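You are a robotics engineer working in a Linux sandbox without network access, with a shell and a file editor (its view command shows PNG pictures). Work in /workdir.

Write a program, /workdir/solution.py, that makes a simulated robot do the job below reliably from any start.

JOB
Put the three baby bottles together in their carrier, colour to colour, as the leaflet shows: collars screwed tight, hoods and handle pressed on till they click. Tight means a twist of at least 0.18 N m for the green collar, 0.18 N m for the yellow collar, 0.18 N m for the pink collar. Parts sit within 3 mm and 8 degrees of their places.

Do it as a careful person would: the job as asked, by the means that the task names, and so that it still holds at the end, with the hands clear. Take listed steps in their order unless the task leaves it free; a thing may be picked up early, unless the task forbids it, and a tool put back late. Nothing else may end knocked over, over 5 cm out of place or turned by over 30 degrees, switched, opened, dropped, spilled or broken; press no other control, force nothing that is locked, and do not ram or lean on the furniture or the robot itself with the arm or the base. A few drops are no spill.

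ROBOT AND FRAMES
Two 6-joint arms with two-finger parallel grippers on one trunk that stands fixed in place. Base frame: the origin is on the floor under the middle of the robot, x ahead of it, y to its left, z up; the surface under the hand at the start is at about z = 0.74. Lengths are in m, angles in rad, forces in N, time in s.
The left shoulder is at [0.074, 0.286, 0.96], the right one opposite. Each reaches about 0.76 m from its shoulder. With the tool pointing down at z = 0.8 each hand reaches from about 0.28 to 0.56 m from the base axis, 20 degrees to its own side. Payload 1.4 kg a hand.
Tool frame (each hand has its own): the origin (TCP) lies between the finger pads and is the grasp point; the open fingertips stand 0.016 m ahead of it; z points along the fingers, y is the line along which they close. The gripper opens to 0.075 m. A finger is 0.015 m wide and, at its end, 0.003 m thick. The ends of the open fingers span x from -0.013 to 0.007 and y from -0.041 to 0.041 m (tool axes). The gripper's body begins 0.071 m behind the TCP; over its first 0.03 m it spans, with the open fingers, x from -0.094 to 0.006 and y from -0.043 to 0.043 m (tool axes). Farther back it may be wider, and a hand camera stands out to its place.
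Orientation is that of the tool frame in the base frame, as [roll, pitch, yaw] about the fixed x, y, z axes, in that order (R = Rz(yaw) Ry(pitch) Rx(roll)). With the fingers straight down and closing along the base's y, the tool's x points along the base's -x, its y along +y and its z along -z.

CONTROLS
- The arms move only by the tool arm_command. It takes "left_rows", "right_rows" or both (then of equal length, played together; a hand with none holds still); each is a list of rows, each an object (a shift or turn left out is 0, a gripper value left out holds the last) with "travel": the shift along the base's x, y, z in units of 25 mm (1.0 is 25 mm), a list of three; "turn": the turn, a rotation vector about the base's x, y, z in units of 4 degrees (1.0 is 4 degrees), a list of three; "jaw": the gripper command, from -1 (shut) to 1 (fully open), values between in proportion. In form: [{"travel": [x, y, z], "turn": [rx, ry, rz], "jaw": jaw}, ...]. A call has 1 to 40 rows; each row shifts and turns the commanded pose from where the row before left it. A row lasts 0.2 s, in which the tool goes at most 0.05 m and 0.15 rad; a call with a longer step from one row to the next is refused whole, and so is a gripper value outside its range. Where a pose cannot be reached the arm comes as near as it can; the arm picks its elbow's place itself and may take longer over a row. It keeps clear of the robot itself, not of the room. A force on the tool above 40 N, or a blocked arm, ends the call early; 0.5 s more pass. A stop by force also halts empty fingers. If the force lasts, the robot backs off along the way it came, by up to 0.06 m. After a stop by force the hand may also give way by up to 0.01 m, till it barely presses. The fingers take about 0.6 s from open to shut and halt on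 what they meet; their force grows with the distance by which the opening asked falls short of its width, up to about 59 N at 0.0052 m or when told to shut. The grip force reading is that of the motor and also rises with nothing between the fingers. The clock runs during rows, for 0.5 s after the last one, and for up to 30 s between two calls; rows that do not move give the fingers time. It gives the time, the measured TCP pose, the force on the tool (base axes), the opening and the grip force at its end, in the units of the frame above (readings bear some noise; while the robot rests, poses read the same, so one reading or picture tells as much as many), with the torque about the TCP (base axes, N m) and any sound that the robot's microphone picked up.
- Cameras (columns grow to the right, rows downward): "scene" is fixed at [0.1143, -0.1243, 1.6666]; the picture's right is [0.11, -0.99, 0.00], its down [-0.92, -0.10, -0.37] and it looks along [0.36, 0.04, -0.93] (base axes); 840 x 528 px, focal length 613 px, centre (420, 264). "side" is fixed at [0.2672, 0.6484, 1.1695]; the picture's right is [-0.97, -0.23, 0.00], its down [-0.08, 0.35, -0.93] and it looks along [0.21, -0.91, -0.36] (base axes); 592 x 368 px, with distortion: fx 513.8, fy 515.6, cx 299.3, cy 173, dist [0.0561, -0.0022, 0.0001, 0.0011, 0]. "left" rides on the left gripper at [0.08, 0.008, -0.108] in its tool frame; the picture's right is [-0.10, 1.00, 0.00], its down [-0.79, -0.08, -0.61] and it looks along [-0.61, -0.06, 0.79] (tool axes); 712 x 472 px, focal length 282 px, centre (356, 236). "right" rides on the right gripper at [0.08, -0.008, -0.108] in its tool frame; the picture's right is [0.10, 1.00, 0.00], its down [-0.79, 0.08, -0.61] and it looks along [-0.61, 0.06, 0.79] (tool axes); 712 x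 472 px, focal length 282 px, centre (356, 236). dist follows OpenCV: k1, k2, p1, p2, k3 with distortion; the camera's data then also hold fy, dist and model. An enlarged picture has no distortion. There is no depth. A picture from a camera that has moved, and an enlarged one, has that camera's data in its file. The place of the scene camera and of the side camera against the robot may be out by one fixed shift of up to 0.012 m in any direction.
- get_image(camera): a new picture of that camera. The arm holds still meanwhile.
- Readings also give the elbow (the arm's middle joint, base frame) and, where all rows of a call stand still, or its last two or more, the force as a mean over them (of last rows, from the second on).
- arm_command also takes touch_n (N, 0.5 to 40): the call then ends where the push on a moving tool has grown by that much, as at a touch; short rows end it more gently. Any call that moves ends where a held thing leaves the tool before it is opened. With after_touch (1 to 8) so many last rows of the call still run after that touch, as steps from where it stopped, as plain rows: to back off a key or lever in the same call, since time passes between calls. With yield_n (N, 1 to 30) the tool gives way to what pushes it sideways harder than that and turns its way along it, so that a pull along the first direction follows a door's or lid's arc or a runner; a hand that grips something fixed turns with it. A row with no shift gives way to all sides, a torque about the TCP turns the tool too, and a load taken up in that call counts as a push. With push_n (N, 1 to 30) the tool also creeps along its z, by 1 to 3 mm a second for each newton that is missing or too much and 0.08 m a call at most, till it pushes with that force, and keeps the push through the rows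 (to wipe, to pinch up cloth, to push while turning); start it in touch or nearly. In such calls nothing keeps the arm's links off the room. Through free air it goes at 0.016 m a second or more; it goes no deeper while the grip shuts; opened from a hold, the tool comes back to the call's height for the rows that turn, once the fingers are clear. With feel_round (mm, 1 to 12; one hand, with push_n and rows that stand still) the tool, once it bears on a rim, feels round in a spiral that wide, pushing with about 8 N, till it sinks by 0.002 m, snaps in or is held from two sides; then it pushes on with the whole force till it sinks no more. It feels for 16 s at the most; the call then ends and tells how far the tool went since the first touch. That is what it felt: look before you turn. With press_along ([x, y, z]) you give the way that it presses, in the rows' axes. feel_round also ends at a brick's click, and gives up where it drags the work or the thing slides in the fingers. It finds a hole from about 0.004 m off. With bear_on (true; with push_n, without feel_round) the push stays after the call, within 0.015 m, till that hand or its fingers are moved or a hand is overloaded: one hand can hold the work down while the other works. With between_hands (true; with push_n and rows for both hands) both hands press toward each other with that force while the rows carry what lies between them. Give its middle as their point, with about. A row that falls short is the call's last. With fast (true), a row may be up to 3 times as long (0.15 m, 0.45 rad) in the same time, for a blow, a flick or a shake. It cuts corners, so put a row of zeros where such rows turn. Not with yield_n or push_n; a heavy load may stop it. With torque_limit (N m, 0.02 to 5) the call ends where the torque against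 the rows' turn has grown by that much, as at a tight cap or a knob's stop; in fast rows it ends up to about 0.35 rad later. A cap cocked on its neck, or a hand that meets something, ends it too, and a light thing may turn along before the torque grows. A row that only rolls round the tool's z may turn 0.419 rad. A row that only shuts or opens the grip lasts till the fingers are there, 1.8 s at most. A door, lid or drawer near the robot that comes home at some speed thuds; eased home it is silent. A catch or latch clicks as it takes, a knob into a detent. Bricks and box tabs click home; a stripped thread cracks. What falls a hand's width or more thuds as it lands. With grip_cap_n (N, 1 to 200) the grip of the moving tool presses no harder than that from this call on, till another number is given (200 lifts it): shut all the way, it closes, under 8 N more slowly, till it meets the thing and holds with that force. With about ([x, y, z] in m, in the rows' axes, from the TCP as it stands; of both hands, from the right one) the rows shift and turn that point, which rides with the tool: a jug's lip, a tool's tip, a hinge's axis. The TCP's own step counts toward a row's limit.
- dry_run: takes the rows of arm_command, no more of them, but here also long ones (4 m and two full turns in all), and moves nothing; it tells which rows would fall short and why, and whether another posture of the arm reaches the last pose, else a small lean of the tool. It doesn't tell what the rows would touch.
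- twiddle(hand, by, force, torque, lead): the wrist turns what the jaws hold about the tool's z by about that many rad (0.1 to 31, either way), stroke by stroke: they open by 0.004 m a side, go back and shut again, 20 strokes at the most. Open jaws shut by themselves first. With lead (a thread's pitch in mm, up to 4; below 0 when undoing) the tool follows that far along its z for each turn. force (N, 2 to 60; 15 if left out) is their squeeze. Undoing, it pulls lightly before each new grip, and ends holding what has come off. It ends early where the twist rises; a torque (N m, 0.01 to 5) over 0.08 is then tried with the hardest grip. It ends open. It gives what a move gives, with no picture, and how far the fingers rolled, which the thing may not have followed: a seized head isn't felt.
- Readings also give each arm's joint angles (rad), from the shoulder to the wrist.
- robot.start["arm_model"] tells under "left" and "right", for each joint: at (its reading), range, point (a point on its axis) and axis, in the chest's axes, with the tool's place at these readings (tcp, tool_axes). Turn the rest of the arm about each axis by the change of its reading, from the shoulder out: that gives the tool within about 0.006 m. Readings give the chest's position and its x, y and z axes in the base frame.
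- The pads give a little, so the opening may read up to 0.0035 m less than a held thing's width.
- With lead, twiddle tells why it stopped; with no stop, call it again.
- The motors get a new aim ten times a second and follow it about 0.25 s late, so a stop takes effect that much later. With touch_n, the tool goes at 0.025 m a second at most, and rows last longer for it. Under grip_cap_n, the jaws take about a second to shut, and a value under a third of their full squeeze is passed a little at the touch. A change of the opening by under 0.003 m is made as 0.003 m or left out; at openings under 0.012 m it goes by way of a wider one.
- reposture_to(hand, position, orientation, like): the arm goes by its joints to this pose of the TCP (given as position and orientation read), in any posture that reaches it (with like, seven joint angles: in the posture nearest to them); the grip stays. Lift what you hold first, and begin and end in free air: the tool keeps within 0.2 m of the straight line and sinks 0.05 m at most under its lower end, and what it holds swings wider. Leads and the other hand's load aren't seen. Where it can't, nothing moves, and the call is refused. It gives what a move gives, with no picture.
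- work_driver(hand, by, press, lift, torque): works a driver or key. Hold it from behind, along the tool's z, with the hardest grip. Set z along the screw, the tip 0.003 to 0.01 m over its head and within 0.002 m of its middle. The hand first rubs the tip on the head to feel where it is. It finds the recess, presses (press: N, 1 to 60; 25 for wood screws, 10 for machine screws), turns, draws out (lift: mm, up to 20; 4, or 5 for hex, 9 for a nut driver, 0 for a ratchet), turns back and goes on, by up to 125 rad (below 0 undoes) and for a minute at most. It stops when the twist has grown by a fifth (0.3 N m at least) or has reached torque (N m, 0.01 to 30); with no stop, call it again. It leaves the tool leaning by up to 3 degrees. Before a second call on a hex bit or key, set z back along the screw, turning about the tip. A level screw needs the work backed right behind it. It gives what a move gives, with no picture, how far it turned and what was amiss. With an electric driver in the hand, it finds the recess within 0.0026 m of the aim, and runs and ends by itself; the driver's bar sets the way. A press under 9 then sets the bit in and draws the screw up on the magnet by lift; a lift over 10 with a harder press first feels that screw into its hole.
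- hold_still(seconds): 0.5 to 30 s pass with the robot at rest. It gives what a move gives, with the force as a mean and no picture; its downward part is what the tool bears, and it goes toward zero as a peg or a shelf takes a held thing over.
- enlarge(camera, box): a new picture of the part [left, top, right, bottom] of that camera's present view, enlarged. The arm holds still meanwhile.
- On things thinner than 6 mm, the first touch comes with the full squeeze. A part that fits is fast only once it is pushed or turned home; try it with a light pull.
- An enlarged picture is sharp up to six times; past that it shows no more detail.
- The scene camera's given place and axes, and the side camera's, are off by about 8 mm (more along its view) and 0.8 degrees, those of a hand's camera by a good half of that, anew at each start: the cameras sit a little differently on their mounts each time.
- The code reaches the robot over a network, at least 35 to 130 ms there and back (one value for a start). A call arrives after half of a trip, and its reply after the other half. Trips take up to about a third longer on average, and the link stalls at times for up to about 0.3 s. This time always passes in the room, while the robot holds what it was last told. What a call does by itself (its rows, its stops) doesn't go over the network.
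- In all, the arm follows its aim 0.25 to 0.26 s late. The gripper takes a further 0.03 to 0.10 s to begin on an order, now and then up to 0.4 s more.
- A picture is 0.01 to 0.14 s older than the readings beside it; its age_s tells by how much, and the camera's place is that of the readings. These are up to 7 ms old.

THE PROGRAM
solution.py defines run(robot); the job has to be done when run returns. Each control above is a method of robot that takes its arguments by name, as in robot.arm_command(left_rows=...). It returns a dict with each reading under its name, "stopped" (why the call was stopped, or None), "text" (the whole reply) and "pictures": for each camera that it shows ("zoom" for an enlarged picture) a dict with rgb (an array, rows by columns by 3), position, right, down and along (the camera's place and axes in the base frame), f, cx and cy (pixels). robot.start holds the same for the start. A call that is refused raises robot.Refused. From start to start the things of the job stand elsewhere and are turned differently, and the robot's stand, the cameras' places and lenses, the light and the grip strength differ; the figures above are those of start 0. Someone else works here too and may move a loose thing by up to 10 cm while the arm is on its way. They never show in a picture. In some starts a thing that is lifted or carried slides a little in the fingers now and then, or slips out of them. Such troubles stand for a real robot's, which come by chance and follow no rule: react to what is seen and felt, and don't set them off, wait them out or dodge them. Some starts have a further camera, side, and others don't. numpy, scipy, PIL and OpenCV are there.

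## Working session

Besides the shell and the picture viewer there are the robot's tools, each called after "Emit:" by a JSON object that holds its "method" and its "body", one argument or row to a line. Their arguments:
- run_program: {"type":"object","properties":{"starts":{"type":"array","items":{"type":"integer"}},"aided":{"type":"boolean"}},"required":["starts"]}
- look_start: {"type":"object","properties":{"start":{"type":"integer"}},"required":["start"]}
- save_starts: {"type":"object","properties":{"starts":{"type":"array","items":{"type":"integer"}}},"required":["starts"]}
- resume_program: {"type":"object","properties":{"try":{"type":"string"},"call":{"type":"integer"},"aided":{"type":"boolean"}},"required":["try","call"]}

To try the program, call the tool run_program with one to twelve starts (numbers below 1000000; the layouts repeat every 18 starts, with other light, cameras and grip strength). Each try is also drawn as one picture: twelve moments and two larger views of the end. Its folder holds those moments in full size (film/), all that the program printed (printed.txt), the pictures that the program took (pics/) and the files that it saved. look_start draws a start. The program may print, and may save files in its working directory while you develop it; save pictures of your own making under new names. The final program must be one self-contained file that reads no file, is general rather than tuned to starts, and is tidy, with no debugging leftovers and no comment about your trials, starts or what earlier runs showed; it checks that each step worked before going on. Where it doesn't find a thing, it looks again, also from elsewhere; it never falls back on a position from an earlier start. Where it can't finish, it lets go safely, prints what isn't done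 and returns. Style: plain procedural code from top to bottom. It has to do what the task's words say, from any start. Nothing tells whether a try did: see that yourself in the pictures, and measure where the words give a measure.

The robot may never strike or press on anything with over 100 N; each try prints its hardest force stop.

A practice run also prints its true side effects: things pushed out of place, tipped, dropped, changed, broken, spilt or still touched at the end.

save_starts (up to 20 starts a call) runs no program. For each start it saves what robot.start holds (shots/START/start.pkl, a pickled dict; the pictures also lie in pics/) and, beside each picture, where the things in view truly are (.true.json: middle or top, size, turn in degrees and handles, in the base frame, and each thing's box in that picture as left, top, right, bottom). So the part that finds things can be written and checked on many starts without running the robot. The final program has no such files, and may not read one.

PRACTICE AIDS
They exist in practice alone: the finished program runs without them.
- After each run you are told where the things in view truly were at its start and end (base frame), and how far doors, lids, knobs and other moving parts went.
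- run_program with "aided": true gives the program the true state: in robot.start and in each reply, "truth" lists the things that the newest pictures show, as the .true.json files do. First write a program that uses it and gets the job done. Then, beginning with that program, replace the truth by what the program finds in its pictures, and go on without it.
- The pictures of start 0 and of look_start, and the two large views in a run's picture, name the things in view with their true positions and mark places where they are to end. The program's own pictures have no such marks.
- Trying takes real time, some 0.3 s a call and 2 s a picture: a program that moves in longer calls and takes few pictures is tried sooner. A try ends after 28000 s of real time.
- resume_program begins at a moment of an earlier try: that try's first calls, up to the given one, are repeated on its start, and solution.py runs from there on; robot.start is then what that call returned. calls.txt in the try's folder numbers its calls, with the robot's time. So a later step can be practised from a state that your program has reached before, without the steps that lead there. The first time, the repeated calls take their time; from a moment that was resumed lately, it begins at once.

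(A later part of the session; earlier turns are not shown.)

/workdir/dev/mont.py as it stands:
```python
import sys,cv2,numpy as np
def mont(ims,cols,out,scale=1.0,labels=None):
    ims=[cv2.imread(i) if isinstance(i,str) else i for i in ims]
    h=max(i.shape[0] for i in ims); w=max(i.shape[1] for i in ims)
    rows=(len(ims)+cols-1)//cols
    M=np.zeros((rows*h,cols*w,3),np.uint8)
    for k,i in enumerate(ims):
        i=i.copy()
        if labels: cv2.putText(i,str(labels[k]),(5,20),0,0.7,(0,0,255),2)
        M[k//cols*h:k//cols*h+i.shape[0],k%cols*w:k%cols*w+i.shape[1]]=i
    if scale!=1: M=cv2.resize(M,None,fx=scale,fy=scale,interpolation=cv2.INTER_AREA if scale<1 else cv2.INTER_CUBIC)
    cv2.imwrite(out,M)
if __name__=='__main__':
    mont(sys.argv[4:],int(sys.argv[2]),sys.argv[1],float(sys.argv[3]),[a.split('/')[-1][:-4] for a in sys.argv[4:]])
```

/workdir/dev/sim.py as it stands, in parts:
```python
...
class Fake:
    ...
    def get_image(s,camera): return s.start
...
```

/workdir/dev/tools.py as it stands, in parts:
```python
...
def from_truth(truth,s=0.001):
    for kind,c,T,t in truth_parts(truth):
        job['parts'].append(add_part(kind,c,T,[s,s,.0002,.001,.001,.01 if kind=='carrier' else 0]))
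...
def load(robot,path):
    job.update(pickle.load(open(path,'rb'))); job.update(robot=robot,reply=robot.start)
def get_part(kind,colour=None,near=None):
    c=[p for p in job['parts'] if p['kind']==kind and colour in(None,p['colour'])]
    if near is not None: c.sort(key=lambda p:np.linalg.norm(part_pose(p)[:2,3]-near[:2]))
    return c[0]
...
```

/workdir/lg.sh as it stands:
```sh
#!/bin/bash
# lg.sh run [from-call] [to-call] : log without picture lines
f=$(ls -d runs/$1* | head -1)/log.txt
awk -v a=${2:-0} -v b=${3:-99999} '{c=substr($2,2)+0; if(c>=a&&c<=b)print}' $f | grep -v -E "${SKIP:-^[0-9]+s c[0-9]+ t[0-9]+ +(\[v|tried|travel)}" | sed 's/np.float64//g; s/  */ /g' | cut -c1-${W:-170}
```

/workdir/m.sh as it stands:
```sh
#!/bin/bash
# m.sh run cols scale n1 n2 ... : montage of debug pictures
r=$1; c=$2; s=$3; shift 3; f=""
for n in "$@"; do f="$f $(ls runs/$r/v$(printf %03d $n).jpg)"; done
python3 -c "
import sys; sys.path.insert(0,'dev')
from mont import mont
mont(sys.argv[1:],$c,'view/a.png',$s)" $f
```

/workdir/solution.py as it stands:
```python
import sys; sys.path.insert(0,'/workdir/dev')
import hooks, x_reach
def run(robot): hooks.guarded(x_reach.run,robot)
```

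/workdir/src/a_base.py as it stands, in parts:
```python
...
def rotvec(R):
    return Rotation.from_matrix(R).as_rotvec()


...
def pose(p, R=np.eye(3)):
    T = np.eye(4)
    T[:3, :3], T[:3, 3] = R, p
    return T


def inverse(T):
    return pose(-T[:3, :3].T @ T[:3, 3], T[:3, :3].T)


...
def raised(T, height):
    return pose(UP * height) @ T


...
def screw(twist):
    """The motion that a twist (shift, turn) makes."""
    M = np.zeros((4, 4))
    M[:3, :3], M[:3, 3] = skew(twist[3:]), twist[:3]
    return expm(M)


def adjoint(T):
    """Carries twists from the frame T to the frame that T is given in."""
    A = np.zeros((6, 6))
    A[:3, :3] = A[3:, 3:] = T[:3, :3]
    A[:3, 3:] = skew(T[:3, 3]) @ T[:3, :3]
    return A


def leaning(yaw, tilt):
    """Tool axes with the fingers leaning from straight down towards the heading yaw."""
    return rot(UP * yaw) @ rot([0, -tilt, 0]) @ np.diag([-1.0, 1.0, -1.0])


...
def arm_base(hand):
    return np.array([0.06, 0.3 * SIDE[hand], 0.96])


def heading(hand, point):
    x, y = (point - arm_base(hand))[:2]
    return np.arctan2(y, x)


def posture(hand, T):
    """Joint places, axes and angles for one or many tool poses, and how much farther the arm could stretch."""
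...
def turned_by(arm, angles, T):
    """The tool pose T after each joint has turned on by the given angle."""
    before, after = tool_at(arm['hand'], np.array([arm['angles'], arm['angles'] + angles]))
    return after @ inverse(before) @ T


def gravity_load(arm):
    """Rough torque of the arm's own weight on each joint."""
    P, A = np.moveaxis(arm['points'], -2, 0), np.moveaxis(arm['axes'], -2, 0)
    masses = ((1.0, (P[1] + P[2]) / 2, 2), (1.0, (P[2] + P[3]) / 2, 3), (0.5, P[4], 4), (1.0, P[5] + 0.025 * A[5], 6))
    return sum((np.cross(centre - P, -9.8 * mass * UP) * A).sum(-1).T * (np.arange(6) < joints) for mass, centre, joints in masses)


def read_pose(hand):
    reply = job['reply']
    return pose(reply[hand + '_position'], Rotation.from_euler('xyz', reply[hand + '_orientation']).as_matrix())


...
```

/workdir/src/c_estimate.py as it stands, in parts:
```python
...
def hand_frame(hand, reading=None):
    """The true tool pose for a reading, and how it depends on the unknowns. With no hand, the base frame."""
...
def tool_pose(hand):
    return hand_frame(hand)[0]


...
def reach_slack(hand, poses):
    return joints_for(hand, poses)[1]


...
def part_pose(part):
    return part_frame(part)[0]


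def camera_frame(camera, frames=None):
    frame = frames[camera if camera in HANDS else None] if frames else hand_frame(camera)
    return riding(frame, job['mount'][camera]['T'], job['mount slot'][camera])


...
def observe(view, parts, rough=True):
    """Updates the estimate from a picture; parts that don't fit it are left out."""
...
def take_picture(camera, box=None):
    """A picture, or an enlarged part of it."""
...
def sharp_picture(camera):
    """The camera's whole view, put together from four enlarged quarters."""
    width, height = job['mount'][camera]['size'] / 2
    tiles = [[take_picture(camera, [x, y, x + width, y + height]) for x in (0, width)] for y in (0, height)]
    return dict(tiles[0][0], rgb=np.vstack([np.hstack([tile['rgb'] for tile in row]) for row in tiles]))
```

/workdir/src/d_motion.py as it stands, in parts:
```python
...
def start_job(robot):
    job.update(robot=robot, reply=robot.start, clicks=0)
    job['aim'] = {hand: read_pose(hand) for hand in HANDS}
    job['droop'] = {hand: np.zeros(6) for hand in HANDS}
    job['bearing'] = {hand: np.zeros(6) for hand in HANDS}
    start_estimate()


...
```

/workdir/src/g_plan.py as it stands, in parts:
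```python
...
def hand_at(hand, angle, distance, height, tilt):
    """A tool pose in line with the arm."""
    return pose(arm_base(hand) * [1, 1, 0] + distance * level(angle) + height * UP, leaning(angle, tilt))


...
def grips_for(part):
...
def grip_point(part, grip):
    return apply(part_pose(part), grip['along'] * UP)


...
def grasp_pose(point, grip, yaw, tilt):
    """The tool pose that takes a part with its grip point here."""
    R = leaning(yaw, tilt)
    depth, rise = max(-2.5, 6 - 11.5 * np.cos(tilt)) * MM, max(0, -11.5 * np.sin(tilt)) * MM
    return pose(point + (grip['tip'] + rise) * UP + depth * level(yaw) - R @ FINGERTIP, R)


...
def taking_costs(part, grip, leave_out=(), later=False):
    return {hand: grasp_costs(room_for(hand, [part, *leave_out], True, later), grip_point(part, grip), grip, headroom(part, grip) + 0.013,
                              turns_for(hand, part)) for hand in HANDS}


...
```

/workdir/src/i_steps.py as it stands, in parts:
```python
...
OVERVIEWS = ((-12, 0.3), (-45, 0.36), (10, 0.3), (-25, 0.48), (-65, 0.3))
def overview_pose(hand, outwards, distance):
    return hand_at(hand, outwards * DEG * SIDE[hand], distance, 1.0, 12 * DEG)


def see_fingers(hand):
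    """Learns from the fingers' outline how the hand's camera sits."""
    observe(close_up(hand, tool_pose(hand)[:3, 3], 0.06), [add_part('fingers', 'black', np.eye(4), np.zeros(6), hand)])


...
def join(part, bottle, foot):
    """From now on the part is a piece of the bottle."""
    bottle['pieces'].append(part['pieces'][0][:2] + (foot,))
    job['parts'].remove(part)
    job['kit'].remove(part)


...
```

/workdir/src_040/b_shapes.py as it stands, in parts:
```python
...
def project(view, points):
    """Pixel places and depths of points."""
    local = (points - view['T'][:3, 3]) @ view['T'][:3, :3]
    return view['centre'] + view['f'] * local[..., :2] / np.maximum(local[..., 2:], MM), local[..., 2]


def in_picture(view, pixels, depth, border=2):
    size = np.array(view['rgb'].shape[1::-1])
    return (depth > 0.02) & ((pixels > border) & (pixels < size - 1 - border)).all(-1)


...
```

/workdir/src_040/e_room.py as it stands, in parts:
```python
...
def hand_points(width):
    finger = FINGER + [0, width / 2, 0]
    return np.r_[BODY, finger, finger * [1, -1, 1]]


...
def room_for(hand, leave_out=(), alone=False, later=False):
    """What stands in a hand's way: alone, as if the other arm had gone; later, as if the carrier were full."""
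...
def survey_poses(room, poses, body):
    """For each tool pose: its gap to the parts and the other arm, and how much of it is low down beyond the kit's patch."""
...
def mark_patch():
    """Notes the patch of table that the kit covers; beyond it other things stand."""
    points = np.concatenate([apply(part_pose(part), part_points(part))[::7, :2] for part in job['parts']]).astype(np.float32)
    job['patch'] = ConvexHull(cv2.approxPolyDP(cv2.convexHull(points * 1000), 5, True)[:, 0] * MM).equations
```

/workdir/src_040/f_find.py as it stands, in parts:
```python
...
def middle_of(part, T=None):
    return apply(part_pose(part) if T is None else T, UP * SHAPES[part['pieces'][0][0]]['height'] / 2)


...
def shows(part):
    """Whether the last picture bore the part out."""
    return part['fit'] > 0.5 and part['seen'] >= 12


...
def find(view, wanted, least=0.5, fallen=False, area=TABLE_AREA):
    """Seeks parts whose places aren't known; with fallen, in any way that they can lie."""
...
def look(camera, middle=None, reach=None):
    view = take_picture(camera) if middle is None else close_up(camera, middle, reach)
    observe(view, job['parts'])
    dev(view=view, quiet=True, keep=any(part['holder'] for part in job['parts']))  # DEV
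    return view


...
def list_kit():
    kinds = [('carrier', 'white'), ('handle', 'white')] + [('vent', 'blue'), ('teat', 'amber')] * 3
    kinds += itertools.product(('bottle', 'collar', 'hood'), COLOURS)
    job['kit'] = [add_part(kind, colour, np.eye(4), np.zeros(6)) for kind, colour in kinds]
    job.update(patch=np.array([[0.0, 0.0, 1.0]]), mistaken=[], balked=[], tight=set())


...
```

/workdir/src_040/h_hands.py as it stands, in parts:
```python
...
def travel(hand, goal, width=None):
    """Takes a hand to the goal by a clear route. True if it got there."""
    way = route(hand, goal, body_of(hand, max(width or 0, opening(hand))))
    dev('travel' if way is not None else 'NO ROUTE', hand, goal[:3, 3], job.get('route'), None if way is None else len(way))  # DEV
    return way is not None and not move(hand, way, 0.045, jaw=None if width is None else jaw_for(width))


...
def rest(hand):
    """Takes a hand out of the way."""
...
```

```bash
cd /workdir; cat > /tmp/t.py <<'E'
import sys; sys.path.insert(0,'/workdir/dev')
from tools import *
d=pickle.load(open('/workdir/runs/040_start45/c229.pkl','rb')); job.update(d); job['reply']=d['last']
for p in job['parts']: print(p['name'],part_pose(p)[:3,3].round(3).tolist(),len(p['pieces']))
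v=get_part('vent',near=np.array([.69,0]))
for h in HANDS: print(h, job['x'][job['arm slot'][h]][18:].round(3).tolist(), np.linalg.norm((part_pose(v)[:3,3]-arm_base(h))[:2]))
for lo in ([],[p for p in job['parts'] if p['kind']=='teat'],[p for p in job['parts'] if p['kind']=='bottle'],job['parts']):
  for g in grips_for(v):
    c=taking_costs(v,g,lo); print(len(lo),g['tip'],{h:(round(c[h].min(),1),TILTS[c[h].min(1).argmin()]/DEG) for h in HANDS})
g=grips_for(v)[1]
for h in HANDS:
  for tilt in range(45,64,3):
    T=grasp_pose(grip_point(v,g),g,heading(h,grip_point(v,g)),tilt*DEG)[None]
    print(h,tilt,reach_slack(h,T)*1e3,reach_slack(h,raised(T,.03))*1e3,survey_poses(room_for(h,[v],True),T,hand_points(g['open']))[0]*1e3,survey_poses(room_for(h,job['parts'],True),T,hand_points(g['open']))[0]*1e3)
E
python3 /tmp/t.py; grep -E "SHIFT|next" runs/040_start45/log.txt | cut -c1-150
```

```text
green hood [0.665, -0.247, 0.74] 1
yellow hood [0.592, -0.278, 0.74] 1
amber teat [0.376, 0.094, 0.74] 1
green collar [0.466, -0.106, 0.74] 1
amber teat [0.464, 0.069, 0.74] 1
pink collar [0.457, -0.008, 0.74] 1
pink hood [0.43, -0.228, 0.74] 1
yellow bottle [0.55, -0.029, 0.747] 1
white handle [0.502, -0.289, 0.74] 1
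pink bottle [0.551, -0.105, 0.747] 2
yellow collar [0.311, 0.031, 0.74] 1
blue vent [0.685, 0.023, 0.74] 1
amber teat [0.562, 0.131, 0.74] 1
green bottle [0.55, 0.047, 0.747] 2
white carrier [0.57, -0.029, 0.74] 4
left [0.006, 0.013, -0.002, 0.006, -0.014, 0.0] 0.6836495239317565
right [-0.04, 0.015, 0.004, -0.006, -0.022, 0.0] 0.703538183733637
0 0.006 {'left': (np.float64(inf), np.float64(14.999999999999998)), 'right': (np.float64(inf), np.float64(14.999999999999998))}
0 0.013800000000000002 {'left': (np.float64(12.2), np.float64(48.0)), 'right': (np.float64(inf), np.float64(14.999999999999998))}
3 0.006 {'left': (np.float64(10.4), np.float64(48.0)), 'right': (np.float64(inf), np.float64(14.999999999999998))}
3 0.013800000000000002 {'left': (np.float64(4.2), np.float64(51.0)), 'right': (np.float64(inf), np.float64(14.999999999999998))}
3 0.006 {'left': (np.float64(inf), np.float64(14.999999999999998)), 'right': (np.float64(inf), np.float64(14.999999999999998))}
3 0.013800000000000002 {'left': (np.float64(12.2), np.float64(48.0)), 'right': (np.float64(inf), np.float64(14.999999999999998))}
15 0.006 {'left': (np.float64(2.9), np.float64(48.0)), 'right': (np.float64(inf), np.float64(14.999999999999998))}
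15 0.013800000000000002 {'left': (np.float64(2.2), np.float64(51.0)), 'right': (np.float64(inf), np.float64(14.999999999999998))}
left 45 [0.61] [-2.46] [-14.] [26.58]
left 48 [11.48] [10.3] [-14.36] [18.53]
left 51 [21.76] [21.08] [-14.5] [10.47]
left 54 [31.41] [31.27] [-14.54] [2.42]
left 57 [40.34] [40.8] [-14.54] [-5.6]
left 60 [48.5] [49.62] [-13.57] [-13.57]
left 63 [55.81] [57.64] [-21.46] [-21.46]
right 45 [-48.77] [-49.95] [-21.8] [26.58]
right 48 [-38.] [-38.78] [-21.37] [18.53]
right 51 [-27.81] [-28.13] [-20.07] [10.47]
right 54 [-18.26] [-18.07] [-19.64] [2.42]
right 57 [-9.4] [-8.66] [-19.31] [-5.6]
right 60 [-1.73] [0.03] [-16.71] [-13.57]
right 63 [5.97] [7.95] [-21.46] [-21.46]
33s c22 t26 == next yellow bottle [ 0.344 -0.125] left 1.2 <bottle c22>
94s c61 t84 == next pink bottle [0.4   0.181] right 2.2 <bottle c61>
155s c98 t135 == next green bottle [ 0.674 -0.082] right 3.8 <bottle c98>
266s c164 t218 == next blue vent [ 0.546 -0.202] right 1.4 <vent c164>
310s c199 t267 == next blue vent [ 0.318 -0.239] left 3.4 <vent c199>
346s c229 t304 == next blue vent [0.685 0.023] left inf <vent c229>
348s c229 t304 SHIFT blue vent [0.685 0.023 0.74 ] [0.002 0.    1.   ] cost=inf None <shift c229>
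```

```bash
cd /workdir; cat > /tmp/t.py <<'E'
import sys; sys.path.insert(0,'/workdir/dev')
from tools import *
import glob,re
for r in sorted(glob.glob('/workdir/runs/040*')):
    fs=sorted(glob.glob(r+'/c*.pkl'),key=lambda f:int(re.findall(r'c(\d+)\.pkl',f)[0]))
    for f in (fs[0],fs[-1]):
        d=pickle.load(open(f,'rb')); job.clear(); job.update(d); job['reply']=d['last']
        for h in HANDS:
            x=job['x'][job['arm slot'][h]]*1e3
            offs=[]
            for dist,tilt in((.3,20),(.5,35),(.68,52)):
                T=hand_at(h,-.4*SIDE[h],dist,.76,tilt*DEG); offs.append(((hand_frame(h,T)[0]-T)[:3,3]*1e3).round().astype(int).tolist())
            print(f[-16:-4],h[0],x[:6].round().astype(int).tolist(),x[7:11].round().astype(int).tolist(),x[18:23].round().astype(int).tolist(),offs)
E
python3 /tmp/t.py
```

```text
_start36/c23 l [1, 5, 6, 11, 7, 40] [1, 1, 0, 0] [-2, -1, 0, -3, -19] [[-4, 5, 1], [-4, 5, 1], [-3, 5, -1]]
_start36/c23 r [-4, 2, -8, -22, 10, 75] [0, -1, -1, 0] [-14, -3, -1, 0, -6] [[-5, 4, 3], [-6, 3, 5], [-8, 1, 8]]
start36/c441 l [-4, 9, 2, 17, 4, 42] [1, 0, 0, 11] [-5, 4, -1, 0, -25] [[-6, 8, 1], [-7, 8, -1], [-7, 7, -4]]
start36/c441 r [-8, -2, 1, -38, 7, 81] [1, 1, 4, 19] [-20, 0, 2, -2, -11] [[-12, 5, 5], [-13, 3, 7], [-14, 1, 7]]
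_start37/c23 l [4, 3, -4, -17, 9, -4] [1, 0, 0, 0] [-13, 6, 0, -1, -11] [[-5, 6, 4], [-5, 7, 6], [-7, 8, 7]]
_start37/c23 r [-6, 6, 12, 53, 32, 31] [1, 1, 3, 0] [12, 3, 3, 0, -7] [[-9, -1, -2], [-8, -2, -9], [-5, -2, -17]]
start37/c873 l [-1, 6, 5, -34, 3, -1] [1, 1, 4, 10] [-12, 16, 2, 0, -18] [[-5, 15, 5], [-7, 16, 5], [-8, 16, 5]]
start37/c873 r [-9, 5, 2, 71, 33, 36] [1, 1, 3, 20] [12, 11, -2, -3, -14] [[-6, 5, -4], [-4, 3, -10], [-1, 2, -17]]
_start39/c27 l [4, 19, 6, 11, -12, 18] [1, 1, 1, 0] [13, -2, 1, -6, -9] [[4, 1, -4], [4, 2, -10], [5, 2, -17]]
_start39/c27 r [-11, 4, 1, 22, 23, 35] [1, 0, 2, 0] [7, -7, 4, 1, -4] [[0, -8, 2], [0, -10, -2], [2, -12, -6]]
start39/c986 l [19, 8, 2, 30, -21, 22] [1, 0, 4, 16] [17, -17, -1, -1, -14] [[12, -10, -2], [13, -6, -5], [15, -3, -9]]
start39/c986 r [9, -7, -3, 30, 22, 43] [1, 1, 4, 24] [22, -23, 0, -4, -4] [[14, -20, 0], [12, -19, -3], [12, -18, -8]]
_start40/c23 l [7, 5, 19, 55, -35, 130] [1, 2, 1, 0] [15, -1, 4, -6, -23] [[-4, 10, 1], [-4, 11, -6], [1, 11, -15]]
_start40/c23 r [2, 8, 3, 27, -15, 96] [0, 0, 4, 0] [6, -4, 2, -2, -11] [[-2, -6, 1], [-2, -5, -1], [-1, -4, -3]]
tart40/c1118 l [18, 9, -1, 78, -39, 144] [1, 1, 4, 24] [17, -6, -4, -4, -23] [[4, 8, -4], [6, 11, -9], [9, 14, -16]]
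tart40/c1118 r [12, -1, 11, 27, -16, 106] [1, 0, 4, 19] [12, -8, 1, 1, -14] [[2, -8, 0], [1, -6, -3], [2, -4, -7]]
_start44/c30 l [5, 8, 4, 16, 15, -30] [1, 0, 2, 0] [1, 5, 2, 0, -15] [[-3, 11, 1], [-3, 12, -1], [-2, 13, -4]]
_start44/c30 r [3, -4, 6, -20, -21, -39] [0, 1, 1, 1] [-5, 9, 0, -4, -15] [[1, 4, 4], [1, 4, 7], [1, 5, 9]]
start44/c439 l [-1, 3, 7, 22, 19, -37] [1, 0, 4, 16] [2, 10, 0, 3, -19] [[-3, 15, 0], [-3, 15, -2], [-3, 14, -6]]
start44/c439 r [6, -8, 15, -23, -22, -38] [1, 0, 2, 7] [-6, 12, 1, 1, -15] [[-2, 9, 4], [-3, 10, 5], [-3, 11, 5]]
_start45/c22 l [13, 7, 8, 48, -8, -25] [1, 1, 3, 0] [7, 7, 6, 4, -8] [[-9, 17, 0], [-8, 19, -7], [-5, 21, -16]]
_start45/c22 r [9, 4, -21, -86, -24, -49] [1, -2, 5, 0] [-29, 7, -4, -4, -17] [[3, 16, 8], [-1, 16, 17], [-8, 15, 25]]
start45/c229 l [9, 10, -11, 75, -8, -28] [1, -1, 3, 4] [6, 13, -2, 6, -14] [[-6, 21, -3], [-6, 23, -10], [-4, 24, -16]]
start45/c229 r [-2, 33, -28, -110, -21, -54] [0, 2, 10, 6] [-40, 15, 4, -6, -22] [[-6, 18, 11], [-10, 16, 17], [-17, 12, 23]]
```

```bash
cd /workdir; wc -l dev/an?.py; ls -la dev/an?.py; cat dev/an2.py | cut -c1-220 | head -50; ls runs | head -50 | tr '\n' ' '
```

```text
  14 dev/an1.py
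  14 dev/an2.py
  20 dev/an3.py
  21 dev/an4.py
  23 dev/an5.py
  39 dev/an6.py
 131 total
-rw-r--r-- 1 agent agent  777 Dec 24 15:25 dev/an1.py
-rw-r--r-- 1 agent agent  426 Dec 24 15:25 dev/an2.py
-rw-r--r-- 1 agent agent 1204 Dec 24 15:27 dev/an3.py
-rw-r--r-- 1 agent agent 1373 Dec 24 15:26 dev/an4.py
-rw-r--r-- 1 agent agent 1737 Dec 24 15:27 dev/an5.py
-rw-r--r-- 1 agent agent 2447 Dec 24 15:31 dev/an6.py
import sys; sys.path.insert(0,'/workdir/dev')
from mv import *
from rect import proj
from mont import *
pics,log,st=pickle.load(open(sys.argv[1],'rb'))
ims=[]
for k in (1,4,5,6,9,10):
    h,p,l,tr=pics[k]
    im=p['rgb'][:,:,::-1].copy()
    for t in st['truth']:
        u=proj(p,np.array(t['centre'])); cv2.circle(im,tuple(int(v) for v in u),3,(0,0,255),-1)
    ims.append(im)
print(pics[1][3][:2])
mont(ims,2,'view/a.png')
002_start2 003_start2 004_start8 005_start17 005_start2 006_start9 007_start14 008_start14 009_start14 010_start14 011_start14 012_start14 013_start14 014_start14 015_start14 016_start14 017_start14 018_start14 019_start14 020_start14 021_start14 022_start14 023_start14 024_start14 025_start14 026_start14 027_start0 028_start0 029_start14 030_start14 031_start14 032_start14 033_start18 033_start19 033_start20 033_start21 033_start22 033_start23 034_start24 034_start25 034_start27 034_start28 034_start30 034_start31 034_start33 034_start34 036_start14 037_start14 037_start23 037_start25 
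```

```bash
cd /workdir; cat > dev/x_cal.py <<'E'
from tools import *
import hooks
def run(robot):
    start_job(robot); list_kit()
    for h in HANDS: rest(h)
    tr=robot.get_image(camera='scene')['truth']; from_truth(tr,0.0004); mark_patch()
    find(sharp_picture('scene'),[the('handle')],.7)
    rng=np.random.default_rng(0); out=[]
    mid=np.mean([part_pose(p)[:3,3] for p in job['parts']],0)
    for h in HANDS:
        for o,d in OVERVIEWS[:2]:
            travel(h,overview_pose(h,o,d),.075); see_fingers(h); look(h)
        n=0
        for _ in range(4000):
            ang=rng.uniform(-60,20)*DEG*SIDE[h]; d=rng.uniform(.22,.7)
            T=hand_at(h,ang,d,rng.uniform(.8,1.0),0); T[:3,:3]=leaning(ang+rng.uniform(-70,70)*DEG,rng.uniform(-15,62)*DEG)
            if reach_slack(h,T)<.004 or survey_poses(room_for(h),T[None],hand_points(.075))[0][0]<.03: continue
            m=job['mount'][h]; v=dict(m,T=T@m['T'],rgb=np.zeros((472,712,0)))
            px,dp=project(v,np.array([middle_of(p) for p in job['parts']]))
            if (in_picture(v,px,dp,20)&(px[:,1]<300)&(dp<.4)).sum()<4: continue
            if not travel(h,T,.075): continue
            s=job['arm slot'][h].start+12; i=np.arange(s,s+6); job['P'][i,i]+=.01**2
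            look(h); job['P'][i,i]+=.05**2; v=take_picture(h); observe(v,job['parts'],False)
            C,J=camera_frame(h)
            out.append(dict(hand=h,read=read_pose(h),cam=C,cov=J@job['P']@J.T,n=sum(shows(p) for p in job['parts']),joints=job['reply'][h+'_joint angles'],tool=tool_pose(h)))
            n+=1
            if n==30: break
        rest(h)
    pickle.dump((out,job['mount'],job['x'],job['mount slot'],job['arm slot']),open('cal.pkl','wb'))
E
sed -i 's/x_reach/x_cal/g' solution.py
```

```text
(no output)
```

Emit:
{"method": "run_program", "body": {
  "starts": [45,40,37],
  "aided": true
}}

```text
start 45: the program ran to its end; ended at 224 s after 203 calls; force stops 0; side effects: none; picture: runs/042_start45/film.png
truly, at the start (base frame, m): bottle carrier middle [0.577, -0.041, 0.753], turned -89.0 degrees; green baby bottle middle [0.679, -0.091, 0.796], turned 72.0 degrees; vent insert middle [0.691, 0.011, 0.749], turned 72.0 degrees; bottle teat middle [0.471, 0.056, 0.758], turned -146.0 degrees; yellow baby bottle middle [0.348, -0.131, 0.796], turned -104.0 degrees; vent insert middle [0.552, -0.213, 0.749], turned 67.0 degrees; bottle teat middle [0.569, 0.118, 0.758], turned 165.0 degrees; pink baby bottle middle [0.406, 0.171, 0.796], turned 63.0 degrees; vent insert middle [0.326, -0.25, 0.749], turned -136.0 degrees; bottle teat middle [0.384, 0.081, 0.758], turned -65.0 degrees; green collar middle [0.474, -0.117, 0.749], turned -145.0 degrees; green hood middle [0.671, -0.258, 0.763], turned -82.0 degrees; yellow collar middle [0.319, 0.019, 0.749], turned 178.0 degrees; yellow hood middle [0.598, -0.289, 0.763], turned -96.0 degrees; pink collar middle [0.464, -0.02, 0.749], turned -180.0 degrees; pink hood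 middle [0.437, -0.239, 0.763], turned 92.0 degrees
truly, at the end (base frame, m): bottle carrier middle [0.577, -0.041, 0.753], turned -89.0 degrees; green baby bottle middle [0.679, -0.091, 0.796], turned 72.0 degrees; vent insert middle [0.691, 0.011, 0.749], turned 72.0 degrees; bottle teat middle [0.471, 0.056, 0.758], turned -146.0 degrees; yellow baby bottle middle [0.348, -0.131, 0.796], turned -104.0 degrees; vent insert middle [0.552, -0.213, 0.749], turned 67.0 degrees; bottle teat middle [0.569, 0.118, 0.758], turned 165.0 degrees; pink baby bottle middle [0.406, 0.171, 0.796], turned 63.0 degrees; vent insert middle [0.326, -0.25, 0.749], turned -136.0 degrees; bottle teat middle [0.384, 0.081, 0.758], turned -65.0 degrees; green collar middle [0.474, -0.117, 0.749], turned -145.0 degrees; green hood middle [0.671, -0.258, 0.763], turned -82.0 degrees; yellow collar middle [0.319, 0.019, 0.749], turned 178.0 degrees; yellow hood middle [0.598, -0.289, 0.763], turned -96.0 degrees; pink collar middle [0.464, -0.02, 0.749], turned -180.0 degrees; pink hood middle [0.437, -0.239, 0.763], turned 92.0 degrees
real 210s calls 203 {'get_image': (128, 84), 'arm_command': (67, 77), 'enlarge': (8, 5)} cpu 44

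start 40: the program ran to its end; ended at 229 s after 204 calls; force stops 0; side effects: none; picture: runs/042_start40/film.png
truly, at the start (base frame, m): bottle carrier middle [0.483, -0.005, 0.753], turned -90.0 degrees; green baby bottle middle [0.426, 0.183, 0.796], turned -94.0 degrees; vent insert middle [0.334, 0.121, 0.749], turned -102.0 degrees; bottle teat middle [0.323, 0.246, 0.758], turned -63.0 degrees; yellow baby bottle middle [0.312, 0.056, 0.796], turned -90.0 degrees; vent insert middle [0.322, -0.191, 0.749], turned -168.0 degrees; bottle teat middle [0.25, 0.211, 0.758], turned -69.0 degrees; pink baby bottle middle [0.498, 0.222, 0.796], turned -102.0 degrees; vent insert middle [0.238, -0.317, 0.749], turned 177.0 degrees; bottle teat middle [0.312, -0.254, 0.758], turned 117.0 degrees; green collar middle [0.388, -0.056, 0.749], turned 171.0 degrees; green hood middle [0.524, -0.23, 0.763], turned -78.0 degrees; yellow collar middle [0.585, -0.009, 0.749], turned 146.0 degrees; yellow hood middle [0.421, -0.236, 0.763], turned 53.0 degrees; pink collar middle [0.31, -0.068, 0.749], turned 44.0 degrees; pink hood middle [0.235, -0.082, 0.763], turned 27.0 degrees
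truly, at the end (base frame, m): bottle carrier middle [0.483, -0.005, 0.753], turned -90.0 degrees; green baby bottle middle [0.426, 0.183, 0.796], turned -94.0 degrees; vent insert middle [0.334, 0.121, 0.749], turned -102.0 degrees; bottle teat middle [0.323, 0.246, 0.758], turned -63.0 degrees; yellow baby bottle middle [0.312, 0.056, 0.796], turned -90.0 degrees; vent insert middle [0.322, -0.191, 0.749], turned -168.0 degrees; bottle teat middle [0.25, 0.211, 0.758], turned -69.0 degrees; pink baby bottle middle [0.498, 0.222, 0.796], turned -102.0 degrees; vent insert middle [0.238, -0.317, 0.749], turned 177.0 degrees; bottle teat middle [0.312, -0.254, 0.758], turned 117.0 degrees; green collar middle [0.388, -0.056, 0.749], turned 171.0 degrees; green hood middle [0.524, -0.23, 0.763], turned -78.0 degrees; yellow collar middle [0.585, -0.009, 0.749], turned 146.0 degrees; yellow hood middle [0.421, -0.236, 0.763], turned 53.0 degrees; pink collar middle [0.31, -0.068, 0.749], turned 44.0 degrees; pink hood middle [0.235, -0.082, 0.763], turned 27.0 degrees
real 211s calls 204 {'get_image': (128, 83), 'arm_command': (68, 76), 'enlarge': (8, 5)} cpu 48

start 37: the program ran to its end; ended at 220 s after 204 calls; force stops 0; side effects: none; picture: runs/042_start37/film.png
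truly, at the start (base frame, m): bottle carrier middle [0.572, -0.084, 0.753], turned -99.0 degrees; green baby bottle middle [0.524, 0.099, 0.796], turned 173.0 degrees; vent insert middle [0.319, 0.154, 0.749], turned -89.0 degrees; bottle teat middle [0.357, -0.099, 0.758], turned -41.0 degrees; yellow baby bottle middle [0.444, 0.123, 0.796], turned 29.0 degrees; vent insert middle [0.351, -0.248, 0.749], turned 83.0 degrees; bottle teat middle [0.457, -0.036, 0.758], turned 23.0 degrees; pink baby bottle middle [0.652, 0.102, 0.796], turned -32.0 degrees; vent insert middle [0.343, -0.18, 0.749], turned -159.0 degrees; bottle teat middle [0.516, -0.269, 0.758], turned 111.0 degrees; green collar middle [0.445, -0.263, 0.749], turned 10.0 degrees; green hood middle [0.463, -0.34, 0.763], turned 61.0 degrees; yellow collar middle [0.357, -0.021, 0.749], turned -168.0 degrees; yellow hood middle [0.607, -0.291, 0.763], turned -66.0 degrees; pink collar middle [0.449, -0.148, 0.749], turned 171.0 degrees; pink hood middle [0.364, -0.348, 0.763], turned 89.0 degrees
truly, at the end (base frame, m): bottle carrier middle [0.572, -0.084, 0.753], turned -99.0 degrees; green baby bottle middle [0.524, 0.099, 0.796], turned 173.0 degrees; vent insert middle [0.319, 0.154, 0.749], turned -89.0 degrees; bottle teat middle [0.357, -0.099, 0.758], turned -41.0 degrees; yellow baby bottle middle [0.444, 0.123, 0.796], turned 29.0 degrees; vent insert middle [0.351, -0.248, 0.749], turned 83.0 degrees; bottle teat middle [0.457, -0.036, 0.758], turned 23.0 degrees; pink baby bottle middle [0.652, 0.102, 0.796], turned -32.0 degrees; vent insert middle [0.343, -0.18, 0.749], turned -159.0 degrees; bottle teat middle [0.516, -0.269, 0.758], turned 111.0 degrees; green collar middle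 [0.445, -0.263, 0.749], turned 10.0 degrees; green hood middle [0.463, -0.34, 0.763], turned 61.0 degrees; yellow collar middle [0.357, -0.021, 0.749], turned -168.0 degrees; yellow hood middle [0.607, -0.291, 0.763], turned -66.0 degrees; pink collar middle [0.449, -0.148, 0.749], turned 171.0 degrees; pink hood middle [0.364, -0.348, 0.763], turned 89.0 degrees
real 209s calls 204 {'get_image': (128, 81), 'arm_command': (68, 78), 'enlarge': (8, 5)} cpu 45
```

```bash
cd /workdir; cat > dev/an_cal.py <<'E'
from tools import *
import glob
from scipy.optimize import least_squares
np.set_printoptions(precision=0)
def model(h,rd,p,use):
    arm=posture(h,rd); g=gravity_load(arm)
    T=turned_by(arm,p['off']+p['sag']*g,rd)
    return screw(adjoint(pose(arm_base(h)))@p['base'])@T@screw(p['tool'])
PRI={'off':[.1]*6,'sag':[1e-6,.01,.01,.03,.03,1e-6],'base':[.05,.05,.05,.03,.03,1e-6],'tool':[.05]*3+[.05]*3}
for f in sorted(glob.glob('/workdir/runs/042*/cal.pkl')):
  out,mount,x,ms,asl=pickle.load(open(f,'rb'))
  for h in HANDS:
    D=[o for o in out if o['hand']==h and o['n']>=4]; M=mount[h]['T']@screw(x[ms[h]])
    print(f[-15:-8],h,len(D))
    for use,tp in ((('off','sag','base'),None),(('off','sag','tool'),None),(('off','sag','base','tool'),None),(('off','sag'),None)):
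        def unpack(z):
            p={k:np.zeros(6) for k in PRI}
            for i,k in enumerate(use): p[k]=z[6*i:6*i+6]*PRI[k]
            return p
        def res(z,raw=False):
            p=unpack(z); R=[]
            for o in D:
                T=model(h,o['read'],p,use); Q=o['cam']@inverse(M)
                R.append(np.r_[Q[:3,3]-T[:3,3],rotvec(Q[:3,:3]@T[:3,:3].T)])
            R=np.array(R)
            return R if raw else np.r_[(R/np.array([.002]*3+[.007]*3)).ravel(),z]
        s=least_squares(res,np.zeros(6*len(use)),loss='soft_l1'); p=unpack(s.x); R=res(s.x,True)*1e3
        print('  ','+'.join(use).ljust(18),'rms',np.sqrt((R**2).mean(0)).round(1).tolist(),' '.join(f"{k}{(p[k]*1e3).round().astype(int).tolist()}".replace(' ','') for k in use))
E
python3 dev/an_cal.py
```

```text
start37 left 30
   off+sag+base       rms [0.7, 0.7, 0.5, 1.3, 2.3, 2.1] off[1,10,6,-35,5,-3] sag[0,0,0,11,17,0] base[-8,0,3,3,-16,0]
   off+sag+tool       rms [1.1, 1.5, 1.6, 3.8, 4.3, 3.3] off[-7,-33,23,-29,11,-4] sag[0,2,0,9,8,0] tool[1,-2,-2,-7,-2,-1]
   off+sag+base+tool  rms [0.7, 0.7, 0.4, 1.1, 2.1, 2.1] off[0,7,8,-33,4,-2] sag[0,0,-1,11,21,0] base[-7,0,3,4,-15,0] tool[0,0,-1,-1,-1,-1]
   off+sag            rms [1.2, 2.1, 1.6, 5.1, 6.8, 3.2] off[-9,-47,24,-30,15,-9] sag[0,3,1,9,10,0]
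start37 right 30
   off+sag+base       rms [0.6, 0.8, 0.4, 1.8, 2.3, 2.5] off[-11,0,7,69,36,33] sag[0,0,0,11,33,0] base[18,-3,-3,-5,-12,0]
   off+sag+tool       rms [2.7, 6.5, 2.4, 6.3, 6.7, 3.7] off[-28,60,-79,75,26,12] sag[0,-2,6,15,6,0] tool[-3,-2,2,-8,0,3]
   off+sag+base+tool  rms [0.5, 0.7, 0.4, 1.9, 2.2, 2.6] off[-11,-1,9,73,35,26] sag[0,0,0,9,32,0] base[18,-3,-5,-5,-11,0] tool[0,0,-2,-1,-1,6]
   off+sag            rms [2.5, 6.6, 2.5, 7.0, 8.4, 4.8] off[-30,78,-65,71,32,12] sag[0,-3,1,18,-11,0]
start40 left 28
   off+sag+base       rms [0.6, 0.7, 0.4, 1.8, 1.6, 2.2] off[12,10,19,69,-37,142] sag[0,0,-2,14,32,0] base[18,-2,-2,-3,-22,0]
   off+sag+tool       rms [2.0, 5.9, 2.5, 7.1, 6.2, 2.2] off[20,63,-96,73,-32,130] sag[0,-3,9,11,-20,0] tool[-4,3,2,3,1,21]
   off+sag+base+tool  rms [0.6, 0.7, 0.4, 1.8, 1.6, 2.2] off[12,10,17,69,-37,122] sag[0,0,-2,13,28,0] base[18,-3,-3,-2,-22,0] tool[-1,1,-1,1,0,21]
   off+sag            rms [2.2, 6.3, 2.1, 7.9, 8.0, 2.4] off[21,84,-84,75,-34,153] sag[0,-4,4,15,-29,0]
start40 right 30
   off+sag+base       rms [0.6, 1.0, 0.4, 1.8, 2.1, 2.7] off[1,2,7,24,-17,104] sag[0,1,1,13,34,0] base[8,-2,1,1,-13,0]
   off+sag+tool       rms [1.3, 2.7, 0.8, 5.2, 3.2, 2.7] off[-8,17,-36,31,-24,79] sag[0,0,5,8,23,0] tool[-2,0,-1,-5,-5,16]
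   off+sag+base+tool  rms [0.6, 0.7, 0.4, 1.4, 2.1, 2.6] off[1,1,3,31,-17,87] sag[0,1,1,10,37,0] base[8,-2,-2,1,-13,0] tool[-1,1,-2,0,-2,17]
   off+sag            rms [1.4, 2.8, 1.0, 6.6, 3.1, 2.9] off[-9,19,-33,35,-20,94] sag[0,0,2,14,-4,0]
start45 left 29
   off+sag+base       rms [0.7, 0.9, 0.7, 1.5, 2.4, 2.4] off[5,5,1,71,-8,-30] sag[0,1,-1,10,23,0] base[16,0,-3,6,-14,0]
   off+sag+tool       rms [1.8, 4.3, 2.5, 5.6, 5.7, 3.1] off[15,59,-72,61,2,-15] sag[0,-2,6,7,-9,0] tool[-4,2,-2,4,2,-4]
   off+sag+base+tool  rms [0.6, 0.8, 0.7, 1.5, 2.6, 2.4] off[6,5,-1,73,-8,-24] sag[0,1,-1,8,19,0] base[15,0,-5,6,-13,0] tool[-1,0,-1,1,0,-6]
   off+sag            rms [2.6, 4.3, 2.3, 6.4, 6.7, 3.7] off[18,71,-79,77,-1,-14] sag[0,-2,3,12,-8,0]
start45 right 30
   off+sag+base       rms [0.8, 1.2, 0.8, 2.3, 2.6, 3.3] off[4,-2,19,-121,-26,-53] sag[0,1,-1,10,23,0] base[-26,4,3,-2,-19,0]
   off+sag+tool       rms [2.5, 8.5, 3.0, 8.2, 11.6, 3.2] off[31,-133,135,-139,-33,-25] sag[0,5,-4,5,23,0] tool[1,-1,-5,10,-4,-6]
   off+sag+base+tool  rms [0.7, 1.1, 0.8, 2.4, 2.3, 3.2] off[3,-3,17,-116,-27,-44] sag[0,1,-1,9,33,0] base[-26,5,1,-2,-19,0] tool[-1,0,-2,-1,-2,-10]
   off+sag            rms [2.7, 8.8, 3.0, 7.9, 15.0, 3.7] off[31,-155,127,-128,-39,-30] sag[0,7,-2,8,21,0]
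```

```bash
cd /workdir; cat > /tmp/t.py <<'E'
import sys; sys.path.insert(0,'/workdir/dev')
from tools import *
E=[('left',[1,10,6,-35,5,-3],[0,0,0,11,17,0],[-8,0,3,3,-16,0]),('right',[-11,0,7,69,36,33],[0,0,0,11,33,0],[18,-3,-3,-5,-12,0]),('left',[12,10,19,69,-37,142],[0,0,-2,14,32,0],[18,-2,-2,-3,-22,0]),
('right',[1,2,7,24,-17,104],[0,1,1,13,34,0],[8,-2,1,1,-13,0]),('left',[5,5,1,71,-8,-30],[0,1,-1,10,23,0],[16,0,-3,6,-14,0]),('right',[4,-2,19,-121,-26,-53],[0,1,-1,10,23,0],[-26,4,3,-2,-19,0])]
for ang in (0,-20):
 for d in (.3,.4,.5):
  for z in (.8,.95):
   for tilt in (0,15):
    R=[]
    for h,o,s,b in E:
        rd=hand_at(h,ang*DEG*SIDE[h],d,z,tilt*DEG); arm=posture(h,rd)
        T=screw(adjoint(pose(arm_base(h)))@np.array(b)*1e-3)@turned_by(arm,(np.array(o)+np.array(s)*gravity_load(arm))*1e-3,rd)
        R.append((T-rd)[:3,3]*1e3)
    print(ang,d,z,tilt,np.mean(R,0).round(1),np.std(R,0).round(1))
E
python3 /tmp/t.py
```

```text
0 0.3 0.8 0 [-0.3  0.2  2.4] [0.7 1.  0.9]
0 0.3 0.8 15 [-1.5  0.2  1.3] [0.8 1.  3.8]
0 0.3 0.95 0 [-0.4  0.2  2.1] [0.4 1.1 1. ]
0 0.3 0.95 15 [-1.6  0.2  1.1] [0.4 1.1 3.7]
0 0.4 0.8 0 [-0.   0.4  2.5] [0.8 1.2 1.6]
0 0.4 0.8 15 [-1.4  0.4  1.6] [0.7 1.2 3.8]
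0 0.4 0.95 0 [0.  0.4 2.4] [0.4 1.2 1.6]
0 0.4 0.95 15 [-1.4  0.4  1.4] [0.4 1.2 3.8]
0 0.5 0.8 0 [0.8 0.2 2.2] [1.1 1.4 2.5]
0 0.5 0.8 15 [-1.   0.6  1.5] [0.9 1.6 4.1]
0 0.5 0.95 0 [ 0.7 -0.9  1.6] [1.4 2.8 3.6]
0 0.5 0.95 15 [-0.6  0.6  1.5] [0.7 1.6 4.1]
-20 0.3 0.8 0 [0.2 1.7 1.9] [1.1 5.5 1. ]
-20 0.3 0.8 15 [-0.9  1.7  0.9] [1.  5.8 3.8]
-20 0.3 0.95 0 [0.  1.7 1.7] [1.  5.1 1. ]
-20 0.3 0.95 15 [-1.1  1.6  0.6] [1.  5.4 3.6]
-20 0.4 0.8 0 [0.7 1.9 1.8] [1.5 6.  1.7]
-20 0.4 0.8 15 [-0.6  1.9  0.9] [1.3 6.3 3.8]
-20 0.4 0.95 0 [0.5 1.9 1.8] [1.1 5.6 1.7]
-20 0.4 0.95 15 [-0.8  1.9  0.8] [1.1 5.9 3.7]
-20 0.5 0.8 0 [1.6 1.8 1.4] [1.6 6.6 2.6]
-20 0.5 0.8 15 [-0.1  2.1  0.7] [1.7 6.8 4.1]
-20 0.5 0.95 0 [1.3 0.7 0.8] [2.2 7.1 3.6]
-20 0.5 0.95 15 [0.1 2.2 0.7] [1.2 6.4 4.1]
```

```bash
cd /workdir; SKIP='tried|home|creep|pre ' W=200 ./lg.sh 040_start40 384 415 | head -40; echo; SKIP='tried|home|creep|pre ' W=200 ./lg.sh 040_start39 155 200 | head -40
```

```text
719s c387 t652 [v113 left bo0.93/98 co0.96/26 te0.60/169 bo0.77/158 ca0.88/165 bo0.91/222]
721s c388 t652 [v114 right te0.46/109 bo0.72/169 bo0.93/105]
721s c388 t652 refit amber teat 0.46
721s c388 t652 off [-4.4 2.7 -2.3] 1.0 True 0.46 0.72
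722s c389 t655 travel right [ 0.246 -0.467 1.02 ] (5, (0.5206868269530714)) 16
726s c390 t659 set down 7.23 [0.32 0.02 0.74]
727s c390 t659 travel left [0.318 0.025 0.789] (19, (0.3862855905715969)) 9
731s c392 t663 [v115 left bo1.00/6 ha0.98/122 te0.65/165 co0.95/79 ho0.98/57 ca0.96/180 bo0.67/6 ho0.91/110 co0.99/93]
735s c395 t669 FORGET amber teat [0.32 0.02 0.74]
735s c395 t669 travel left [0.246 0.467 1.02 ] (6, (0.6325862323367551)) 18
740s c400 t674 searched scene [] [v116 scene ]
741s c400 t674 travel left [0.288 0.099 0.856] (1, (0.5194567316039925)) 15
744s c402 t679 [v117 left ]
745s c403 t679 closely amber teat True [0.321 0.021 0.741] [-0.001 -0. 1. ] [v118 left ha1.00/19 bo0.79/84 co0.97/70 ca0.85/97 ho1.00/10 co0.96/72 te0.95/187] TRUE [0.321, 0.023] z0.74 y149.0 t0
746s c403 t679 == next amber teat [0.321 0.021] left 0.9 <teat c403>
746s c403 t679 travel left [0.318 0.025 0.819] (1, (0.14071392190848264)) 5
748s c405 t682 [v119 left ]
751s c407 t685 [v120 left bo0.75/4 ha0.97/109 ho0.95/55 co0.97/151 ho0.98/61 ca0.99/157 ho0.91/87 co0.99/103 te0.93/203]
752s c410 t688 at amber teat left tilt 30 turn -10 miss [ 0.272 0.882 -0.607] 0.93
756s c413 t692 [v121 left bo0.96/51 ha0.98/65 co0.93/117 ho0.91/44 ca0.97/271 bo0.91/68 ho1.00/43 co0.97/271 te0.94/161]
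756s c413 t692 held [ 7.6 -0.2 24.4] [0.599 0.315] 0.0211 0.94
756s c413 t692 travel left [0.46 0.072 0.908] (20, (0.35592310945564176)) 10
759s c414 t696 travel right [ 0.339 -0.061 0.928] (5, (0.5026580467631213)) 15

308s c162 t271 [v43 left ho0.90/83 ho0.97/36 ha0.92/167 bo0.82/274 bo0.94/163 ca0.94/328]
310s c163 t271 [v44 right co0.98/169 ve0.97/181 bo0.96/255 bo0.94/34 ca0.96/506]
310s c163 t271 off [0.1 0.1 2.7] 0.1 True 0.96 0.96
313s c165 t274 [v45 left ve1.00/29 ho0.88/89 ho1.00/34 ha0.87/127 bo0.72/155 bo0.96/99 ca0.94/454]
314s c166 t274 [v46 right co1.00/173 ve0.96/188 ho0.80/44 bo0.60/122 ca0.98/428]
314s c166 t274 refit pink bottle 0.93
314s c166 t274 lowered 0.4 [1.2, -2.5, 1.3]
317s c168 t276 [v47 left ve1.00/31 ho0.89/89 ho0.97/39 ha0.88/125 bo0.80/230 bo0.99/78 ca0.94/457]
318s c169 t276 [v48 right co0.98/173 ve0.98/188 ho0.83/46 bo0.94/116 ca0.98/409]
318s c169 t276 ASKEW pink bottle 0.6 -4.8 0.1 0.94 TRUE [0.601, -0.029] z0.747 y12.0 t0
321s c170 t279 == next pink bottle [ 0.612 -0.042] right 2.4 <bottle c170>
322s c170 t279 travel left [0.246 0.467 1.02 ] (12, (0.8463546547648721)) 19
324s c171 t285 travel right [ 0.606 -0.048 0.896] (2, (0.2782093956626457)) 8
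326s c173 t287 [v49 right ]
330s c175 t290 [v50 right co0.92/93 ho0.92/91 bo0.60/293 bo0.97/95 bo0.96/52 ca0.97/428]
331s c178 t293 at pink bottle right tilt 42 turn 20 miss [-1.5 -0.7 0.3] 0.60
336s c181 t298 [v51 right ]
336s c181 t298 held [40.4 0.3 59.6] [1.1 0.7] 0.0458 0.97
336s c181 t298 travel right [ 0.603 -0.047 0.857] (9, (0.31701862909856854)) 8
339s c182 t301 travel left [0.498 0.096 0.83 ] (5, (0.5878062390842811)) 16
346s c184 t306 [v52 left co1.00/106 ve0.95/154 ho0.95/133 te0.89/37 ha0.95/116 bo0.99/179 bo0.79/222 bo0.06/33 ca0.92/520]
348s c185 t306 [v53 right ]
348s c185 t306 <over c185>
362s c193 t320 [v54 left co1.00/70 ve0.96/209 ho0.94/185 ha0.97/69 bo0.94/262 bo0.90/108 ca0.99/457]
363s c194 t320 [v55 right co0.73/41 ve1.00/18 ho0.94/151 bo0.93/216 bo0.91/119 ca0.96/569]
363s c194 t320 off [-1.2 2.5 2.2] 0.2 True 0.93 0.96
```

```bash
cd /workdir; SKIP='tried|home|creep|pre ' W=170 ./lg.sh 040_start40 335 389 | grep -v travel | head -50;  ./m.sh 040_start40 3 0.6 100 102 103 104 105 106 113 114 115
```

```text
579s c343 t530 [v105 left bo0.81/97 co0.94/33 te0.70/171 bo0.75/160 ca0.89/157 bo0.94/238]
581s c344 t530 [v106 right te0.46/108 bo0.74/171 bo0.94/109]
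581s c344 t530 refit amber teat 0.47
581s c344 t530 off [-4.2 2.8 -1.6] 0.5 True 0.47 0.74
618s c354 t560 [v107 left bo0.91/98 co0.94/31 te0.74/169 bo0.75/171 ca0.89/155 bo0.94/238]
620s c355 t560 [v108 right te0.27/104 bo0.80/172 bo0.94/107]
620s c355 t560 refit amber teat 0.42
620s c355 t560 off [-3.8 2.7 -1.3] 0.3 True 0.42 0.80
659s c365 t590 [v109 left bo0.88/98 co1.00/29 te0.70/171 bo0.82/158 ca0.88/159 bo0.94/236]
661s c366 t590 [v110 right te0.28/106 bo0.77/167 bo0.92/108]
661s c366 t590 refit amber teat 0.60
661s c366 t590 off [-2.6 1.5 -3.5] 0.4 True 0.60 0.77
691s c376 t621 [v111 left bo0.85/98 co0.97/29 te0.54/170 bo0.77/157 ca0.88/165 bo0.94/223]
691s c376 t621 refit amber teat 0.60
693s c377 t621 [v112 right te0.51/109 bo0.78/170 bo0.90/112]
693s c377 t621 refit amber teat 0.53
693s c377 t621 off [-3.8 1.9 -3.4] 0.8 True 0.53 0.78
719s c387 t652 [v113 left bo0.93/98 co0.96/26 te0.60/169 bo0.77/158 ca0.88/165 bo0.91/222]
721s c388 t652 [v114 right te0.46/109 bo0.72/169 bo0.93/105]
721s c388 t652 refit amber teat 0.46
721s c388 t652 off [-4.4 2.7 -2.3] 1.0 True 0.46 0.72
```

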